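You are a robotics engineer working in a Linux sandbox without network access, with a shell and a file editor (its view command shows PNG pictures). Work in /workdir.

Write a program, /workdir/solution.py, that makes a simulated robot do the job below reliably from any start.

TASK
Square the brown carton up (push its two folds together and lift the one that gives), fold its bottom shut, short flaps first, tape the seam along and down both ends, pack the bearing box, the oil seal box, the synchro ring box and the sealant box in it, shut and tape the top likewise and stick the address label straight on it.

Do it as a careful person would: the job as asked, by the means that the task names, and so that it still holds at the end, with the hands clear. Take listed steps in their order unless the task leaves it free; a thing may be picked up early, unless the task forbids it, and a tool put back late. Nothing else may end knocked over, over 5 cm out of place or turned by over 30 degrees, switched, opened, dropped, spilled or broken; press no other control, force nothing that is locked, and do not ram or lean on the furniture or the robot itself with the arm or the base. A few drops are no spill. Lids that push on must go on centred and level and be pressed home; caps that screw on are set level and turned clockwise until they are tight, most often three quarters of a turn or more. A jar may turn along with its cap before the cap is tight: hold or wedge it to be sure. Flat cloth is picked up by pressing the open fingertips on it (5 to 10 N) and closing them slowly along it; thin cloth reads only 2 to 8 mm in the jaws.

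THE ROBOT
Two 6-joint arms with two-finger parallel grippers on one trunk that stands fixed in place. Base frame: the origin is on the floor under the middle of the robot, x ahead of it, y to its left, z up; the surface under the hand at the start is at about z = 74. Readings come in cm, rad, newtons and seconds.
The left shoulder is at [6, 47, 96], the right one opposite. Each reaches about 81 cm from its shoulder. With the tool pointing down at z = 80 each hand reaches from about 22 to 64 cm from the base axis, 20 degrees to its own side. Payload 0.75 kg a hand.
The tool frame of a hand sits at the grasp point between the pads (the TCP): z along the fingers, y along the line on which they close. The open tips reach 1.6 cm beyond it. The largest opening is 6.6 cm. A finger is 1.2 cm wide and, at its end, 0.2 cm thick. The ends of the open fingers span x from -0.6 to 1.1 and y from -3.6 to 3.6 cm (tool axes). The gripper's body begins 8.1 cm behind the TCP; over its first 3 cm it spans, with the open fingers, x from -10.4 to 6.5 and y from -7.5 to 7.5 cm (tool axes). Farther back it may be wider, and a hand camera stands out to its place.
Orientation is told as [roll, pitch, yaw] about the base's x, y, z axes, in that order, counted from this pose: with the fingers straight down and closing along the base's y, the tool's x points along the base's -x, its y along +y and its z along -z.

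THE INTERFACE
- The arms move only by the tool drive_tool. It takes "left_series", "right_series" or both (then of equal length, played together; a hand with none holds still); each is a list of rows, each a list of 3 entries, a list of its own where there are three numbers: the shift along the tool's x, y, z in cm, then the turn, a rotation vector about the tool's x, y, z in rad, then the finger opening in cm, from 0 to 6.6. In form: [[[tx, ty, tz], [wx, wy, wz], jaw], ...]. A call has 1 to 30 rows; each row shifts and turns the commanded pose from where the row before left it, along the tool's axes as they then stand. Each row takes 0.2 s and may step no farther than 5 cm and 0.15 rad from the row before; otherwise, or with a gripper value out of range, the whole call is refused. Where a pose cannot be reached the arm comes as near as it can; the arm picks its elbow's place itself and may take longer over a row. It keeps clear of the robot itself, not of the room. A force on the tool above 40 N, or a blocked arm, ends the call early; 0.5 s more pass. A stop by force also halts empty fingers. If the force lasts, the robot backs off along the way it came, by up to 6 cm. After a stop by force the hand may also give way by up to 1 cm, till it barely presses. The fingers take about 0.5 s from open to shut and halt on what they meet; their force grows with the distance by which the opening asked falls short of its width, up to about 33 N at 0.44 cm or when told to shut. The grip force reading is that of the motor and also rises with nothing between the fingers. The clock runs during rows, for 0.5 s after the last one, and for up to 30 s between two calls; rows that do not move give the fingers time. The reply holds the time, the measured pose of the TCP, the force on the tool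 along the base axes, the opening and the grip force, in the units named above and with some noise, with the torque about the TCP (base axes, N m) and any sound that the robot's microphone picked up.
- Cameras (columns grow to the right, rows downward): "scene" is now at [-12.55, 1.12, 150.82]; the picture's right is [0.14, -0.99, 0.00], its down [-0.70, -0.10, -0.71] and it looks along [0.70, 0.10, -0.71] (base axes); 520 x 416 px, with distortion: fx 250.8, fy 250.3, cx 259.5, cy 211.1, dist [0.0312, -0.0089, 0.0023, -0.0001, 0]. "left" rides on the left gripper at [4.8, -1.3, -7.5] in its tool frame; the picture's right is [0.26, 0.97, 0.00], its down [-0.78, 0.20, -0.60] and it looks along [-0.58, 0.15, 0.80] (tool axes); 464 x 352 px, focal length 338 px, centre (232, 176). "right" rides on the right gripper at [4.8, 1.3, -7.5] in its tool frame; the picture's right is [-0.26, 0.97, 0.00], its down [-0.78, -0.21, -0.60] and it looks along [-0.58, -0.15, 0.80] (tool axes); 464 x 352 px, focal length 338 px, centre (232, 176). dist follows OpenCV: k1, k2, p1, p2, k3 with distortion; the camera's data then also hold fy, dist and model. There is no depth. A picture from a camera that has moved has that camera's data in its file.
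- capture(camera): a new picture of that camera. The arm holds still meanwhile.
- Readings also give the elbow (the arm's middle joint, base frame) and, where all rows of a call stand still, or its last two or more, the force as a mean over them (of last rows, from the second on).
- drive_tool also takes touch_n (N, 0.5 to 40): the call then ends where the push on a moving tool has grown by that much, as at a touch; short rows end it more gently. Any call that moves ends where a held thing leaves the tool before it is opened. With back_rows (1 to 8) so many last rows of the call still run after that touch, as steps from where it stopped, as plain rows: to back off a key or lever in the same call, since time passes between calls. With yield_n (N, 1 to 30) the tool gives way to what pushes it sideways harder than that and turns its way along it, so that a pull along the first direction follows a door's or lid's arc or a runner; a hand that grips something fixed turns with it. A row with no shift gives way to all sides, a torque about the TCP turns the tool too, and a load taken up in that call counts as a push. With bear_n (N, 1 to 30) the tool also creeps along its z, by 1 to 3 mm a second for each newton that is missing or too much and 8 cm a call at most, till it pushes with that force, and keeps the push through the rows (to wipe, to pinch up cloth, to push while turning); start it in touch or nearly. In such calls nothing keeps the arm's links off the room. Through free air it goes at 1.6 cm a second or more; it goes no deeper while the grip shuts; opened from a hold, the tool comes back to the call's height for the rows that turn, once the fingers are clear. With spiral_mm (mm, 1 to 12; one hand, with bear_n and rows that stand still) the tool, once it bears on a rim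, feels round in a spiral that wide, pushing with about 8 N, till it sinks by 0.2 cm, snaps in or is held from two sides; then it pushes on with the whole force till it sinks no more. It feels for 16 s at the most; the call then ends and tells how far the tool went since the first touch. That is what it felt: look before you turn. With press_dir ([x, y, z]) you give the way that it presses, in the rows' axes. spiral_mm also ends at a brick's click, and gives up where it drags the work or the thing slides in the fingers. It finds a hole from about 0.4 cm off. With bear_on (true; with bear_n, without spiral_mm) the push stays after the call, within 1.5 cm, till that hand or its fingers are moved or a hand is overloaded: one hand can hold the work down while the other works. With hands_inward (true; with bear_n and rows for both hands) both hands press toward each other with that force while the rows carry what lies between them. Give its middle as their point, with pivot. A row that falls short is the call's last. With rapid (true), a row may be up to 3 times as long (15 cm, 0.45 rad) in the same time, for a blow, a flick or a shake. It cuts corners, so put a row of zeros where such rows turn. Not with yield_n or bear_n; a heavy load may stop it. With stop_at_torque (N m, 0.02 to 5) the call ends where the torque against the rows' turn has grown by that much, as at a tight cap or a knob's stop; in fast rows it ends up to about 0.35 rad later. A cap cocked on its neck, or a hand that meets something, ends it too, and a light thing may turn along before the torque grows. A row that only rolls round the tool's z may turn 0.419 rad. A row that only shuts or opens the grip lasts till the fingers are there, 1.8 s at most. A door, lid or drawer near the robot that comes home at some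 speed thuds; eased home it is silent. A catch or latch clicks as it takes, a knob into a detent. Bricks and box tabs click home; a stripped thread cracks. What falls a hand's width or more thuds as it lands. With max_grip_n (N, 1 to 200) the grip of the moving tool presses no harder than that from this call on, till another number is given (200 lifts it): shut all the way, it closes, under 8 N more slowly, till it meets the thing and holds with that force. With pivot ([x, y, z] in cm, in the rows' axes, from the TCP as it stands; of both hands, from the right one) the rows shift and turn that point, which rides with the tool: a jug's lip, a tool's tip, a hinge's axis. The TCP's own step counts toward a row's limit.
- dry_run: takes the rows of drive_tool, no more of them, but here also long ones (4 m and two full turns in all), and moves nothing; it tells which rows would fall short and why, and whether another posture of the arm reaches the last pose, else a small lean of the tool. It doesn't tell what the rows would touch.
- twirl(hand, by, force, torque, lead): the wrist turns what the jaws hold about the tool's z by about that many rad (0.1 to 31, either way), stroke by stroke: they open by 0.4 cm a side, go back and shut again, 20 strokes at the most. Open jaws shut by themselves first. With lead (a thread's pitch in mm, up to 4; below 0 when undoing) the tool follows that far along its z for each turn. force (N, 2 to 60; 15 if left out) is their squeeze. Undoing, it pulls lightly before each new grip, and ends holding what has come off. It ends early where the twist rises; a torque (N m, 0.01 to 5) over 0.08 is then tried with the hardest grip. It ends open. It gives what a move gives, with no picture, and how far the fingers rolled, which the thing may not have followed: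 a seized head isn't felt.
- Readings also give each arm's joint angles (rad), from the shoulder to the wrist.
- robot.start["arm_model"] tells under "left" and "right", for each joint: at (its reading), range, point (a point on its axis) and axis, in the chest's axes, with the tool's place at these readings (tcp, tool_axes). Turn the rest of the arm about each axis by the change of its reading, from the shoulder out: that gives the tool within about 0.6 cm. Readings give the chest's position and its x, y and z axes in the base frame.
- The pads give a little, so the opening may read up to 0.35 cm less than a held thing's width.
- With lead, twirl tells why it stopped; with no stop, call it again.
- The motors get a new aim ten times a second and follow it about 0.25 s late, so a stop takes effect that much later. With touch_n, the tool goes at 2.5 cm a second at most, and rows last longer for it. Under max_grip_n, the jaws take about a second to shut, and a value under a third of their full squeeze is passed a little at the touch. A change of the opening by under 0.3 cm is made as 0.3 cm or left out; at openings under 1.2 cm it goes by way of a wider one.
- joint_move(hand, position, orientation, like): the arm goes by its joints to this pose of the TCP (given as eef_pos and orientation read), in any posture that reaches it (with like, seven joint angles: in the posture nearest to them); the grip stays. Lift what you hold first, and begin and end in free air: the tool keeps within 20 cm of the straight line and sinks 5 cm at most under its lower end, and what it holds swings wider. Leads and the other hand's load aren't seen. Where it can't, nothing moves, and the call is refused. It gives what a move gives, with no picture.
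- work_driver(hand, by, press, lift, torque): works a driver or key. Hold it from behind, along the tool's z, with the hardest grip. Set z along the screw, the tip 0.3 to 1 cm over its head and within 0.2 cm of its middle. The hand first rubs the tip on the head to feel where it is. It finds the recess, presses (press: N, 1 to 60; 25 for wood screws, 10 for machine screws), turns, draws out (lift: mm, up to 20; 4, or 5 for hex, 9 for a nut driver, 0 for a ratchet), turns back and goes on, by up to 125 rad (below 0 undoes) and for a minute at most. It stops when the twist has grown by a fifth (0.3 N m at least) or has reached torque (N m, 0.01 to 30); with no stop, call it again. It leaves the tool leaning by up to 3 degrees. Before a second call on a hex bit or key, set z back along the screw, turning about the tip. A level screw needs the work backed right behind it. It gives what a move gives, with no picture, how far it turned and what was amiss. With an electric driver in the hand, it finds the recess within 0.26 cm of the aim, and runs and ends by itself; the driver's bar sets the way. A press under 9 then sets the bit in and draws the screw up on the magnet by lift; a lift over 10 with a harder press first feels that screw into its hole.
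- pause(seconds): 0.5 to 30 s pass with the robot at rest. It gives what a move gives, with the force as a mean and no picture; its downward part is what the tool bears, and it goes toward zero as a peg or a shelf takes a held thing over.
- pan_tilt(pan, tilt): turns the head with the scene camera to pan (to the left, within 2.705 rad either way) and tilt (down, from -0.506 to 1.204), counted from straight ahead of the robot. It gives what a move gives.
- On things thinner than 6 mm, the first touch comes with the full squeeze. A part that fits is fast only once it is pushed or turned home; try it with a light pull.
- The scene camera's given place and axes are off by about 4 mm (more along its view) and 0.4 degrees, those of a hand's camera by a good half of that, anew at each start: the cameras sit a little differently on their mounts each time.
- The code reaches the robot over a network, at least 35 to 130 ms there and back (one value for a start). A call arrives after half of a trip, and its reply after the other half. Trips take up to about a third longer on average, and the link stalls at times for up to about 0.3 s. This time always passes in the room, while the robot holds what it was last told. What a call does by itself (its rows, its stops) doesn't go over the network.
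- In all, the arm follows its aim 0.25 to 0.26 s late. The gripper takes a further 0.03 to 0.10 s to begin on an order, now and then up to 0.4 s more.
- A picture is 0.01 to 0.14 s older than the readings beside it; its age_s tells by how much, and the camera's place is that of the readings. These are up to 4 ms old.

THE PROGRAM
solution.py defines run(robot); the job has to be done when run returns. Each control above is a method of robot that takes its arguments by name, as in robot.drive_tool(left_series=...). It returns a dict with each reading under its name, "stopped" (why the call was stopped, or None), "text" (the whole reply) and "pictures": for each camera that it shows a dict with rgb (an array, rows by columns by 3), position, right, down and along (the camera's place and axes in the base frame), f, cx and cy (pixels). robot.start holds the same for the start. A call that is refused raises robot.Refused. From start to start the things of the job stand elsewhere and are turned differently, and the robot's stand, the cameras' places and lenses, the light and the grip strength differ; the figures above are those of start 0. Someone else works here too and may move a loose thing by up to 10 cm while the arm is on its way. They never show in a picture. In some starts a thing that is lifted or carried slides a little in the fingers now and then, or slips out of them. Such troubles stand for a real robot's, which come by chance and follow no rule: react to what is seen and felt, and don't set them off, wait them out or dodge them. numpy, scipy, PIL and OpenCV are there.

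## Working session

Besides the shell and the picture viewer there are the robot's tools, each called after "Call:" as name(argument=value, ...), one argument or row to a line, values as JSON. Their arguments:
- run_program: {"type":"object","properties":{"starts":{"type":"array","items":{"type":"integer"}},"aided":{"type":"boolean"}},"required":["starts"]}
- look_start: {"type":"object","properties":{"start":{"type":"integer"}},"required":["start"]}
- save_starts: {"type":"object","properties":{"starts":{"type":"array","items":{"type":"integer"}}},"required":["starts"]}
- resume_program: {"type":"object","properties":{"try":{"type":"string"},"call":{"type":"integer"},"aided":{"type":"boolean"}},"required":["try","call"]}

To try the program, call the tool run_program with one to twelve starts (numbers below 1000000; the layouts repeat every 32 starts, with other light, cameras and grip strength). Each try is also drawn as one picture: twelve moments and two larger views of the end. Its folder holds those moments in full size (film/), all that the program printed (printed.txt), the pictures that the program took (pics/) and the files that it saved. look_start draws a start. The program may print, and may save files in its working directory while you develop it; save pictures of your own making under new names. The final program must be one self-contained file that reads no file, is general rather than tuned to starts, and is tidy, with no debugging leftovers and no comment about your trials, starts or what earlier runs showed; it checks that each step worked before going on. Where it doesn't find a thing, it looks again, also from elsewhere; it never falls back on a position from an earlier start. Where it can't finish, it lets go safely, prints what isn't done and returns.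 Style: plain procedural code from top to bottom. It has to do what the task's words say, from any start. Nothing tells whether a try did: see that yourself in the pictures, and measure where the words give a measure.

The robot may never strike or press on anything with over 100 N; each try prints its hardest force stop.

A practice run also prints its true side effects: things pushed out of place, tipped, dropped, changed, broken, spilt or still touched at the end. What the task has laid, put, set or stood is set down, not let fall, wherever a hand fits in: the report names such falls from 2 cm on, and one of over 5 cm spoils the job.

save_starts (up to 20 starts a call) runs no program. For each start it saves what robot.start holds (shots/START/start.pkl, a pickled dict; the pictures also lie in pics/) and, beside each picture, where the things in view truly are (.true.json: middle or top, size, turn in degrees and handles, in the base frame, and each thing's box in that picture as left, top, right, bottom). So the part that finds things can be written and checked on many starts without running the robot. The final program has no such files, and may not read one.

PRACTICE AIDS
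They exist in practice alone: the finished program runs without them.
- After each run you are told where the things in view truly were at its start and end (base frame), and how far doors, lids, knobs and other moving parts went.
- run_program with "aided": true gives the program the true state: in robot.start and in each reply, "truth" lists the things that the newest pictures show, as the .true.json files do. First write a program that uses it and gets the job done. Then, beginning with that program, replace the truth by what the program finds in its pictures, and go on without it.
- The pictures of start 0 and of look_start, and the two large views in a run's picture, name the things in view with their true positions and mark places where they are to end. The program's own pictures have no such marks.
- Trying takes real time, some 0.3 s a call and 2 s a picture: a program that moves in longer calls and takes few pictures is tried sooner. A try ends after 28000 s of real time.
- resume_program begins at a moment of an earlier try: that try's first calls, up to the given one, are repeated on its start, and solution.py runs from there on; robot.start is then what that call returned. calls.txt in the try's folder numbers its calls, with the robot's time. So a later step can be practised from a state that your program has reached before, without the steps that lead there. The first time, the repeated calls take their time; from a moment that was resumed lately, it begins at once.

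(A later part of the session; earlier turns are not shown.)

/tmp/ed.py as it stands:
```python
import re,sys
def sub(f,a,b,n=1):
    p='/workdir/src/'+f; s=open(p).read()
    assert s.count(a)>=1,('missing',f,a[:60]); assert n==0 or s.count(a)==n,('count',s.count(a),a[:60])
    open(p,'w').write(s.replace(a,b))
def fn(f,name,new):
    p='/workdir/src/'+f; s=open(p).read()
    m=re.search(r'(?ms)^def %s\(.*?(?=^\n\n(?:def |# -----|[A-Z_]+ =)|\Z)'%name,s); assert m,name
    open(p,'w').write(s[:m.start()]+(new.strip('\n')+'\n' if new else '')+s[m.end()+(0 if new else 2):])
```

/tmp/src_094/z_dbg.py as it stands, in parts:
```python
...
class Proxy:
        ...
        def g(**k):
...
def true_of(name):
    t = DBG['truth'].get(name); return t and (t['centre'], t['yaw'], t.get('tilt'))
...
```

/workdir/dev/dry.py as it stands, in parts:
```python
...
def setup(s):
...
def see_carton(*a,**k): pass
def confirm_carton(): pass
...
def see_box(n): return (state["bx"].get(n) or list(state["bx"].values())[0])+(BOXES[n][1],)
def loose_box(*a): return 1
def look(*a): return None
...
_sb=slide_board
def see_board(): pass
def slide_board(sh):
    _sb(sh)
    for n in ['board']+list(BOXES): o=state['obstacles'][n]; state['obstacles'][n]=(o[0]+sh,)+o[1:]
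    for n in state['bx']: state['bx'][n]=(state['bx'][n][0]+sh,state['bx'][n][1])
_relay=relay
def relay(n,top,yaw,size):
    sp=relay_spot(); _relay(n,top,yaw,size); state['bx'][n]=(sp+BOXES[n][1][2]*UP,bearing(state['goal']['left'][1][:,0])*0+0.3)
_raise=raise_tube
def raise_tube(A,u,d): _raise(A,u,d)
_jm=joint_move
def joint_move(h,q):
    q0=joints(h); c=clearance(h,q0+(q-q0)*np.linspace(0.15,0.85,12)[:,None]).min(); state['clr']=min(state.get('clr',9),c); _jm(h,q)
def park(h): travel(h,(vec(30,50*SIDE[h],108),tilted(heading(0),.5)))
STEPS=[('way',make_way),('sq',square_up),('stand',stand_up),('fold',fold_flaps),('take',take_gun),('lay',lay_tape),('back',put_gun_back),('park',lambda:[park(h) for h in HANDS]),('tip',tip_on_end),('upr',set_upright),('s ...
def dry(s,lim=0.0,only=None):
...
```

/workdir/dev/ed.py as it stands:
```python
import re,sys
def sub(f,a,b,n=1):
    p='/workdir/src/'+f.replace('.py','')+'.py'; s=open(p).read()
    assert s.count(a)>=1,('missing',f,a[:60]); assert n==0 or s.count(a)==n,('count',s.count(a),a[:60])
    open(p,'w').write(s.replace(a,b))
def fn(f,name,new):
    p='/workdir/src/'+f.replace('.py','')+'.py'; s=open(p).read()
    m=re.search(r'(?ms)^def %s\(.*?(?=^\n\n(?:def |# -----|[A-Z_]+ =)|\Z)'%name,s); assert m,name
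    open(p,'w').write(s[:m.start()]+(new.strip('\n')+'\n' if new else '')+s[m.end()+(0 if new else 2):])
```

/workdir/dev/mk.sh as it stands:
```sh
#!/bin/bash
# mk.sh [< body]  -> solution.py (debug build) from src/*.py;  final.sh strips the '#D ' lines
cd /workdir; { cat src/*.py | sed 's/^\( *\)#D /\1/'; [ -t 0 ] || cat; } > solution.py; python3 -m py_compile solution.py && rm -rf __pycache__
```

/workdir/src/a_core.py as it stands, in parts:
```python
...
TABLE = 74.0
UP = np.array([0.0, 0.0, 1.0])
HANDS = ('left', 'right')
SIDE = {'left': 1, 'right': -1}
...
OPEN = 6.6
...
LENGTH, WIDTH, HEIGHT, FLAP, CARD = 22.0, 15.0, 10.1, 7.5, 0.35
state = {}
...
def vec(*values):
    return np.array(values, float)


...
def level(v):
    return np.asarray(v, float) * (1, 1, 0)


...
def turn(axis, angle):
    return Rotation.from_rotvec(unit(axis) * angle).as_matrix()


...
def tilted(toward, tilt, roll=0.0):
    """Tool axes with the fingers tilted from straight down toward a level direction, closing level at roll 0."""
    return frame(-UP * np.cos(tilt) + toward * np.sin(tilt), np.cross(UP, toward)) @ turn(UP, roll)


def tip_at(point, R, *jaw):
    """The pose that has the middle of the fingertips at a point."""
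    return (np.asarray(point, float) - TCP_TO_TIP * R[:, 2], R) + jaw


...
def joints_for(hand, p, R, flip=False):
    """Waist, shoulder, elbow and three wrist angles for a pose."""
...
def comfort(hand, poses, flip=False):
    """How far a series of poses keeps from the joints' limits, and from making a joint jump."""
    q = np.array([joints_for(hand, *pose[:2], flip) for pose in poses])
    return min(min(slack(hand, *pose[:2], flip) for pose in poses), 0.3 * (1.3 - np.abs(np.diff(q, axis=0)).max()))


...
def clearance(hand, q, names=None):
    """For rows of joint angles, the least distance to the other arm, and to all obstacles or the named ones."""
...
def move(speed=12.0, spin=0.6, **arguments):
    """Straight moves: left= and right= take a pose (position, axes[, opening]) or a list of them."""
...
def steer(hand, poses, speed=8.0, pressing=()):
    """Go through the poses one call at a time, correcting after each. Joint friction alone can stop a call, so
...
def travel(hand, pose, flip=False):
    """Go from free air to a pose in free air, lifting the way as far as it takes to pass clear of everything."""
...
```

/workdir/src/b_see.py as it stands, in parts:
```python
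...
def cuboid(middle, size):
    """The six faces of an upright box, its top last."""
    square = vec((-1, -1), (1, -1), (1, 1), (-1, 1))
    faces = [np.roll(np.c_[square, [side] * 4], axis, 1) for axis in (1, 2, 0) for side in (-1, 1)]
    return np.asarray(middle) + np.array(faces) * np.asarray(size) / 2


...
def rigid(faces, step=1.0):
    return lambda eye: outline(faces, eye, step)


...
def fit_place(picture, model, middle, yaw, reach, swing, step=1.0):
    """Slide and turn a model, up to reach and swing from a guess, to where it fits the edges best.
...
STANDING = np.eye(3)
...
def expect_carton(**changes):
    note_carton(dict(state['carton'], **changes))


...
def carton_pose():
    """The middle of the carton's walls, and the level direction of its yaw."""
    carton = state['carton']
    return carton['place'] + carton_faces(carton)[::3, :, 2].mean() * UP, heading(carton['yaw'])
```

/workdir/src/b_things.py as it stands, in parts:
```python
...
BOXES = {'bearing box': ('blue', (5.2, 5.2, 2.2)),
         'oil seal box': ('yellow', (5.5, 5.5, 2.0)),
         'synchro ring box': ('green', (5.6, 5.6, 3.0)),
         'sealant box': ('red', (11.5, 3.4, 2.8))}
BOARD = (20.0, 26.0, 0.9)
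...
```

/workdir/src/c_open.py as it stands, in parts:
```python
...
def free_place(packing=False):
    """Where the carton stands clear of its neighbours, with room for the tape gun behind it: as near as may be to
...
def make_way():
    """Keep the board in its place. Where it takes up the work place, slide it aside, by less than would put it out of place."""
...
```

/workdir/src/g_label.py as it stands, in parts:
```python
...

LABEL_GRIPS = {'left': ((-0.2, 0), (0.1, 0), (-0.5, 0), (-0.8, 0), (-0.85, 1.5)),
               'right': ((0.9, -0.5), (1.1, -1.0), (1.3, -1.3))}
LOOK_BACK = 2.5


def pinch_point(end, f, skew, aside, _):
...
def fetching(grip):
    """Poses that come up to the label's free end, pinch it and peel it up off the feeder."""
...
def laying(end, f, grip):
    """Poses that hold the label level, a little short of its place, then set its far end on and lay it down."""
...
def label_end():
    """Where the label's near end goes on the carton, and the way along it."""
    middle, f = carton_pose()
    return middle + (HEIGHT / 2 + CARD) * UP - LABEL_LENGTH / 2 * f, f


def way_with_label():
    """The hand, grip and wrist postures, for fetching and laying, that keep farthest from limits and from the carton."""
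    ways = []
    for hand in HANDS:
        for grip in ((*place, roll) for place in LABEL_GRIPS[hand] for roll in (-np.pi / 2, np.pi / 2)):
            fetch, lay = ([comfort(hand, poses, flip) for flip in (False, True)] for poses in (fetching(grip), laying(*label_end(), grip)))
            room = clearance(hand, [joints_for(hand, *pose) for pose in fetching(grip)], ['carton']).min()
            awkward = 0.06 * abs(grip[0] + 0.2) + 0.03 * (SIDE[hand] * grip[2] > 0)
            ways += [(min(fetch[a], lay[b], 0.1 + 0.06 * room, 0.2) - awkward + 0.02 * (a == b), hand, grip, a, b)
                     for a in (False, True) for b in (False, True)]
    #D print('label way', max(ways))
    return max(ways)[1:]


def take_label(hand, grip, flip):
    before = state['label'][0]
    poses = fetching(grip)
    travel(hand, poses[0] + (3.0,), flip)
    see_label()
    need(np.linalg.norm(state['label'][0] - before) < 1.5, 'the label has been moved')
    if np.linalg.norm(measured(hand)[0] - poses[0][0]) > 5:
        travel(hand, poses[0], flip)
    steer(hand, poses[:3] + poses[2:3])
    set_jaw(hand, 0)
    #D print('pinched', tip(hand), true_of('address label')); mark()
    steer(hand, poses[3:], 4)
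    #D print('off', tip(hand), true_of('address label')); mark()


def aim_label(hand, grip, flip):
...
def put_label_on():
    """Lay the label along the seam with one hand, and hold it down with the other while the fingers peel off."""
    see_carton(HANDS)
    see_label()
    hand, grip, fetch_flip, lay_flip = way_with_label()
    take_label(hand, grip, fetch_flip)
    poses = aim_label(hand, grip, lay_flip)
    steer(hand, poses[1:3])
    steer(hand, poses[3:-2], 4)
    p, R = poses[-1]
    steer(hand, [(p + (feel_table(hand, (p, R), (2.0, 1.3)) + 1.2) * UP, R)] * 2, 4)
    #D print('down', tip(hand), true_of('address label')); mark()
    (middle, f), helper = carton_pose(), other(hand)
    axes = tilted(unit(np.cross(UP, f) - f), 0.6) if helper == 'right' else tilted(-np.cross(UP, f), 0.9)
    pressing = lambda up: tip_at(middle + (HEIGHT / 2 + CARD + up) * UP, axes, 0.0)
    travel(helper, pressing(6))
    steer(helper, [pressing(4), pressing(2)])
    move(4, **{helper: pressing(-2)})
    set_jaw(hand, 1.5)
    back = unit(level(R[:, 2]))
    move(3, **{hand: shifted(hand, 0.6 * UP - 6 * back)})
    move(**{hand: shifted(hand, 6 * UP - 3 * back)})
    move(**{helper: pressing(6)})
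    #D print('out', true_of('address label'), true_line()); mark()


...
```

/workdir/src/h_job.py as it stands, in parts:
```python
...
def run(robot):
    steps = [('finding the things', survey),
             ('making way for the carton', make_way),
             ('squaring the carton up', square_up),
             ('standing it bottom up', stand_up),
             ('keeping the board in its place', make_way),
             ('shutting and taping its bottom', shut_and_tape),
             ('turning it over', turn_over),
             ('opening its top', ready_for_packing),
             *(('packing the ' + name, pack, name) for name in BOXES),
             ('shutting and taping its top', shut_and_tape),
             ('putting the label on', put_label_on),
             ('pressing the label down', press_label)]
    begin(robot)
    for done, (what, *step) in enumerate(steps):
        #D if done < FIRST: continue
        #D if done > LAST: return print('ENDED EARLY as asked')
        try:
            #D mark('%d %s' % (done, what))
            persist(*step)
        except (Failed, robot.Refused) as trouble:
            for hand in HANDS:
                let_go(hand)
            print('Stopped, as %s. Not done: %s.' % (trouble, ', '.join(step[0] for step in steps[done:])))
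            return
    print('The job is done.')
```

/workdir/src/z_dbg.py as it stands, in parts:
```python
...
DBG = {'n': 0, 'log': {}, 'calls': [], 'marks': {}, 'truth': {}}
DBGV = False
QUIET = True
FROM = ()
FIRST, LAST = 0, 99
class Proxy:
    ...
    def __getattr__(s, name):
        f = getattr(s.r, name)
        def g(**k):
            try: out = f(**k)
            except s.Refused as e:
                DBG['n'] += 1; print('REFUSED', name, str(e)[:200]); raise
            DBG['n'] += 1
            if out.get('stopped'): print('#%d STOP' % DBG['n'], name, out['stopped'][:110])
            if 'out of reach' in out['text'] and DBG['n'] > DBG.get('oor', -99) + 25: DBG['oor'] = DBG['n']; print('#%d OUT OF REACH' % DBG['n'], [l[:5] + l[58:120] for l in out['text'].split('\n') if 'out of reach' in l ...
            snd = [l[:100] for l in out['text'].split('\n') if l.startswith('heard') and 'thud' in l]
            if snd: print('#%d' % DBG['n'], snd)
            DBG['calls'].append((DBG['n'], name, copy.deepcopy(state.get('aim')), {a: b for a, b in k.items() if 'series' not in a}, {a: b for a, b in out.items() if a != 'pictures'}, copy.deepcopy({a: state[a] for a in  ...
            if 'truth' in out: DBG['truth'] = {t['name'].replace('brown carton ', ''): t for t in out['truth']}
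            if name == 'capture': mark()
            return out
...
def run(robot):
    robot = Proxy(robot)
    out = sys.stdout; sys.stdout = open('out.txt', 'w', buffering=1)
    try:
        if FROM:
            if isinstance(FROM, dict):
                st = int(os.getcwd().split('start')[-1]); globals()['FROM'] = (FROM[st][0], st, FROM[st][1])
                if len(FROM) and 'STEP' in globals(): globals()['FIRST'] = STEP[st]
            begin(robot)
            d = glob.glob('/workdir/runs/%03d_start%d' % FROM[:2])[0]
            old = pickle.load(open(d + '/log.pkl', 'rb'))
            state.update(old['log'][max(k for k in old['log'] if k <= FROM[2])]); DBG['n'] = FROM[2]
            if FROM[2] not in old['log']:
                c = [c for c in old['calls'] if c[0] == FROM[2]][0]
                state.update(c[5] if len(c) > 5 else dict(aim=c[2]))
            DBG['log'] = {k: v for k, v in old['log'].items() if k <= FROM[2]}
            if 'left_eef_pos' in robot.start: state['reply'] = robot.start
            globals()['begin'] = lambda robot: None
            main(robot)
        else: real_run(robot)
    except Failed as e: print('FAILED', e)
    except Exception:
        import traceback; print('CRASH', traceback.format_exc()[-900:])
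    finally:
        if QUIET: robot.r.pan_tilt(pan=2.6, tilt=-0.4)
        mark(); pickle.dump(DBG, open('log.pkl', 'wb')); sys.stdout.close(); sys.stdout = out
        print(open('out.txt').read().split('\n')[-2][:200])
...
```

```bash
cd /workdir; python3 - <<'E'
exec(open('/workdir/dev/ed.py').read())
sub('g_label',"(-0.8, 0), (-0.85, 1.5)),","(-0.8, 0), (-0.55, 1.0), (-0.85, 1.5)),")
fn('g_label','way_with_label','''def way_with_label():
    """The hand, grip and wrist postures, for fetching and laying, that keep farthest from the joints' limits, from a
    straight wrist and from the carton; first of all, by how much."""
    ways = []
    for hand in HANDS:
        for grip in ((*place, roll) for place in LABEL_GRIPS[hand] for roll in (-np.pi / 2, np.pi / 2)):
            fetch, lay = ([comfort(hand, poses, flip) for flip in (False, True)] for poses in (fetching(grip), laying(*label_end(), grip)))
            q = np.array([joints_for(hand, *pose) for pose in fetching(grip)])
            room = min(0.1 + 0.06 * clearance(hand, q, ['carton']).min(), 0.7 * q[:6, 4].min() - 0.12, 0.2)
            awkward = 0.06 * abs(grip[0] + 0.2) + 0.03 * (SIDE[hand] * grip[2] > 0)
            ways += [(min(fetch[a] - 0.04, lay[b], room) - awkward + 0.02 * (a == b), hand, grip, a, b)
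                     for a in (False, True) for b in (False, True)]
    #D print('label way', max(ways))
    return max(ways)


def draw_carton_nearer(by):
    """Hook the right fingers behind the shut carton and draw it away from the feeder."""
    middle, f = carton_pose()
    behind = lambda out, up: tip_at(middle + (LENGTH / 2 + 1 + out) * f + (HEIGHT / 2 + up) * UP, tilted(f, 0.15), OPEN)
    travel('right', behind(2, 5))
    confirm_carton()
    steer('right', [behind(2, 2), behind(2, -2.5)])
    steer('right', [behind(-share * by, -2.5) for share in (0.2, 0.6, 1.0)], 4)
    move(right=[behind(1.5 - by, -2), behind(1.5 - by, 7)])
    expect_carton(place=state['carton']['place'] - by * f)
    park('right')
    see_carton(HANDS)
''')
sub('g_label',"""    hand, grip, fetch_flip, lay_flip = way_with_label()
""","""    if way_with_label()[0] < 0 and state['carton']['place'][0] > NEAREST_X + 1.5:
        draw_carton_nearer(min(state['carton']['place'][0] - NEAREST_X, 6))
    _, hand, grip, fetch_flip, lay_flip = way_with_label()
""")
sub('g_label',"LOOK_BACK = 2.5\n","LOOK_BACK = 2.5\nNEAREST_X = 34.8\n")
# G: board
fn('b_things','see_board','''def see_board():
    """Find the board, and the boxes as long as they lie on it."""
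    picture = look()
    if state['packed']:
        middle = state['obstacles']['board'][0]
    else:
        for name in BOXES:
            top, yaw, size = loose_box(picture, name) or see_box(name)
            state['obstacles'][name] = (top - size[2] / 2 * UP, turn(UP, yaw), size)
        middle = np.mean([state['obstacles'][name][0] for name in BOXES], 0)
    model = rigid(cuboid(BOARD[2] / 2 * UP, BOARD)[-1:])
    middle, yaw, share = fit_place(picture, model, level(middle) + TABLE * UP, 0.0, 3.0, np.pi / 2)
    state['obstacles']['board'] = (middle + 2 * UP, turn(UP, yaw), BOARD[:2] + (4.0,))
    #D print('board', middle, np.degrees(yaw).round(), 'share %.2f' % share, true_of('order board'))
''')
sub('h_job',"""             ('pressing the label down', press_label)]""","""             ('pressing the label down', press_label),
             ('seeing the board in its place', make_way)]""")
sub('z_dbg',"""        def g(**k):
""","""        def g(**k):
            if time.time() - T0 > WALL: raise SystemExit('WALL TIME')
""")
sub('z_dbg',"DBGV = False\n","DBGV = False\nT0, WALL = time.time(), 3600\n")
sub('z_dbg',"    except Failed as e: print('FAILED', e)\n","    except (Failed, SystemExit) as e: print('FAILED', e)\n")
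E
cat > /tmp/t24.py <<'E'
import sys; sys.argv=['x']; __name__='m'
exec(open('/workdir/dev/dry.py').read())
for s in range(32):
    setup(s); make_way(); expect_carton(attitude=STANDING,walls=90,place=free_place()+vec(.3,-0.5,0),yaw=0.0,lower=90,left=88,right=88,far=90,near=90)
    for h in HANDS: park(h)
    w=way_with_label(); o='%d %.2f %s %s %d%d'%(s,w[0],w[1][0],np.round(w[2],2),*w[3:])
    if w[0]<0:
        expect_carton(place=state['carton']['place']*(0,1,1)+(34.8,0,0)); w=way_with_label(); o+=' -> %.2f %s %s %d%d'%(w[0],w[1][0],np.round(w[2],2),*w[3:])
    if '[-0.2 ' not in o or w[0]<0.1: print(o)
E
dev/mk.sh </dev/null; python3 /tmp/t24.py; cat dev/dry.py | head -70
```

```text
2 0.18 l [-0.8   0.   -1.57] 00
6 -0.07 l [-0.85  1.5  -1.57] 00 -> -0.01 r [ 1.3  -1.3   1.57] 11
9 0.05 l [-0.55  1.   -1.57] 11
18 0.18 l [-0.8   0.   -1.57] 00
23 -0.04 r [ 1.3  -1.3   1.57] 11 -> 0.07 r [ 1.3  -1.3   1.57] 00
24 0.18 l [-0.8   0.   -1.57] 11
26 0.07 l [-0.55  1.   -1.57] 11
28 0.06 r [ 1.3  -1.3   1.57] 00
# kinematic dry run of the whole job on the 32 layouts, with ideal sight
import sys; sys.path.insert(0,'/workdir/dev')
exec(open('/workdir/dev/fake.py').read().split('def brief')[0])
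from layouts import things, flatpose
def setup(s):
    r=Fake(); begin(r); T=things(s); A,a=flatpose(T); u=heading(a); A=np.r_[A,TABLE]
    state.pop('gun home',None); state.pop('board home',None)
    c=dict.fromkeys(FLAP_NAMES+('lower',),0.0); c.update(walls=2.0,attitude=LYING,place=A+18.5*u,yaw=a); note_carton(c)
    g=T.get('red tape gun') or {'centre':(45,c['place'][1]-30,76.9),'yaw':0}
    G=turn(UP,np.radians(g['yaw'])); roller=vec(*g['centre'])+G@vec(14.15,-5.05,0); state['gun']=(roller,G)
    state['obstacles']['gun'] = (roller + G @ vec(-7.4, 5.1, 0), G, (17.2, 12.6, 2 * GUN_HALF_WIDTH))
    state['obstacles']['handle'] = (roller + G @ HANDLE.mean((0, 1)), G, np.ptp(HANDLE, axis=(0, 1)))
    bx={n:(vec(*T[n]['centre'])+BOXES[n][1][2]/2*UP,np.radians(T[n]['yaw'])) for n in BOXES if n in T}
    b=T.get('order board') or {'centre':np.mean([v[0] for v in bx.values()],0),'yaw':T['bearing box']['yaw']-4}
    state['obstacles']['board']=(vec(*b['centre'][:2],76),turn(UP,np.radians(b['yaw'])),(20,26,4))
    l=T.get('address label') or {'centre':(63,b['centre'][1]-5,81.5),'yaw':-90}; al=heading(np.radians(l['yaw']+90))
    state['label']=(vec(*l['centre']),al)
    state['obstacles']['feeder']=(vec(*l['centre'])+2.6*al-3.75*UP,turn(UP,bearing(al)),FEEDER)
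    state['bx']=bx
    for n in BOXES:
        t,y=bx.get(n) or list(bx.values())[0]; state['obstacles'][n]=(t-UP,turn(UP,y),BOXES[n][1])
    return r
def see_carton(*a,**k): pass
def confirm_carton(): pass
def confirm_attitude(b): pass
def see_gun(*a): pass
def see_label(): pass
def watch_gun(): pass
def press_down(h,depth=4.2):
    g=state['goal'][h]; move(**{h:(g[0]-(depth-4 if depth>4 else depth)*UP,g[1])}); move(**{h:g})
def check_tape(): pass
def seam_taped(p): return 0
def need(*a): pass
def need_box(*a): pass
def feel_table(hand,pose,heights=0): move(**{hand:pose}); return 0.0
def see_held_gun(h): return h,1
def see_handle(h): return h
def see_box(n): return (state["bx"].get(n) or list(state["bx"].values())[0])+(BOXES[n][1],)
def loose_box(*a): return 1
def look(*a): return None
def in_carton(n): return True
def see_box_closely(h,n,top,yaw,size): return top,yaw
def find_label(p,z,reg,yaw=0): return vec(reg[0],reg[1],z),heading(yaw)
def see_held_label(h,al): return tip(h)+4*al,bearing(al)
def seek(w,f,*a): return f(None)
def gap(h): return 2.2 if state.get('gg') is None else state['gg']
_squeeze=squeeze
def squeeze(*a): _squeeze(*a); return True
_sb=slide_board
def see_board(): pass
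def slide_board(sh):
    _sb(sh)
    for n in ['board']+list(BOXES): o=state['obstacles'][n]; state['obstacles'][n]=(o[0]+sh,)+o[1:]
    for n in state['bx']: state['bx'][n]=(state['bx'][n][0]+sh,state['bx'][n][1])
_relay=relay
def relay(n,top,yaw,size):
    sp=relay_spot(); _relay(n,top,yaw,size); state['bx'][n]=(sp+BOXES[n][1][2]*UP,bearing(state['goal']['left'][1][:,0])*0+0.3)
_raise=raise_tube
def raise_tube(A,u,d): _raise(A,u,d)
_jm=joint_move
def joint_move(h,q):
    q0=joints(h); c=clearance(h,q0+(q-q0)*np.linspace(0.15,0.85,12)[:,None]).min(); state['clr']=min(state.get('clr',9),c); _jm(h,q)
def park(h): travel(h,(vec(30,50*SIDE[h],108),tilted(heading(0),.5)))
STEPS=[('way',make_way),('sq',square_up),('stand',stand_up),('fold',fold_flaps),('take',take_gun),('lay',lay_tape),('back',put_gun_back),('park',lambda:[park(h) for h in HANDS]),('tip',tip_on_end),('upr',set_upright),('splay',ready_for_packing)]+[('p%d'%i,lambda n=n:pack(n)) for i,n in enumerate(BOXES)]+[('fold2',fold_flaps),('park',lambda:[park(h) for h in HANDS]),('label',put_label_on),('press',press_label)]
def dry(s,lim=0.0,only=None):
    r=setup(s); out=[]
    for name,fn in STEPS:
        r.worst={}; state['clr']=9
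        try: fn()
        except Failed as e: out.append('%s FAIL %s'%(name,e))
```

```bash
cd /workdir; sed -i 's/^def watch_gun(): pass/def watch_gun(): pass\ndef follow_carton(): pass\ndef stick_to_near_wall(lean): roll((-15,-1.5,lean,.35),(-11.5,-1.5,lean,.35)); return -11.5,.35/' dev/dry.py; tail -12 dev/dry.py; time python3 dev/dry.py 0 2 6 9 18 23 26 28 2>&1 | cut -c1-420
```

```text
    r=setup(s); out=[]
    for name,fn in STEPS:
        r.worst={}; state['clr']=9
        try: fn()
        except Failed as e: out.append('%s FAIL %s'%(name,e))
        if only and name not in only: continue
        for h,w in r.worst.items():
            if w[0]<lim: out.append('%s:%s %s%.2f'%(name,h[0],w[1],w[0]))
        if state['clr']<0.5: out.append('%s:clr%.1f'%(name,state['clr']))
    return out
if __name__=='__main__':
    for s in (list(map(int,sys.argv[1:])) or range(32)): print(s,*dry(s),free_place()[:2].round(1),sep=' | ',flush=True)
0 | fold:r far@d211 -0.02 | [ 41.2 -11. ]
2 | fold:r far@d211 -0.02 | [ 41.2 -11. ]
6 | upr:clr0.0 | [ 39. -17.]
9 | upr:clr0.1 | p3:clr0.4 | [ 39.2 -15.5]
18 | [ 40.1 -13.5]
23 | upr:clr0.0 | label:clr0.2 | [ 39. -17.]
26 | upr:clr-0.0 | [ 39.  -17.5]
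28 | upr:clr-0.0 | [ 39.  -17.5]
real	1m8.633s
user	1m7.600s
sys	0m1.108s
```

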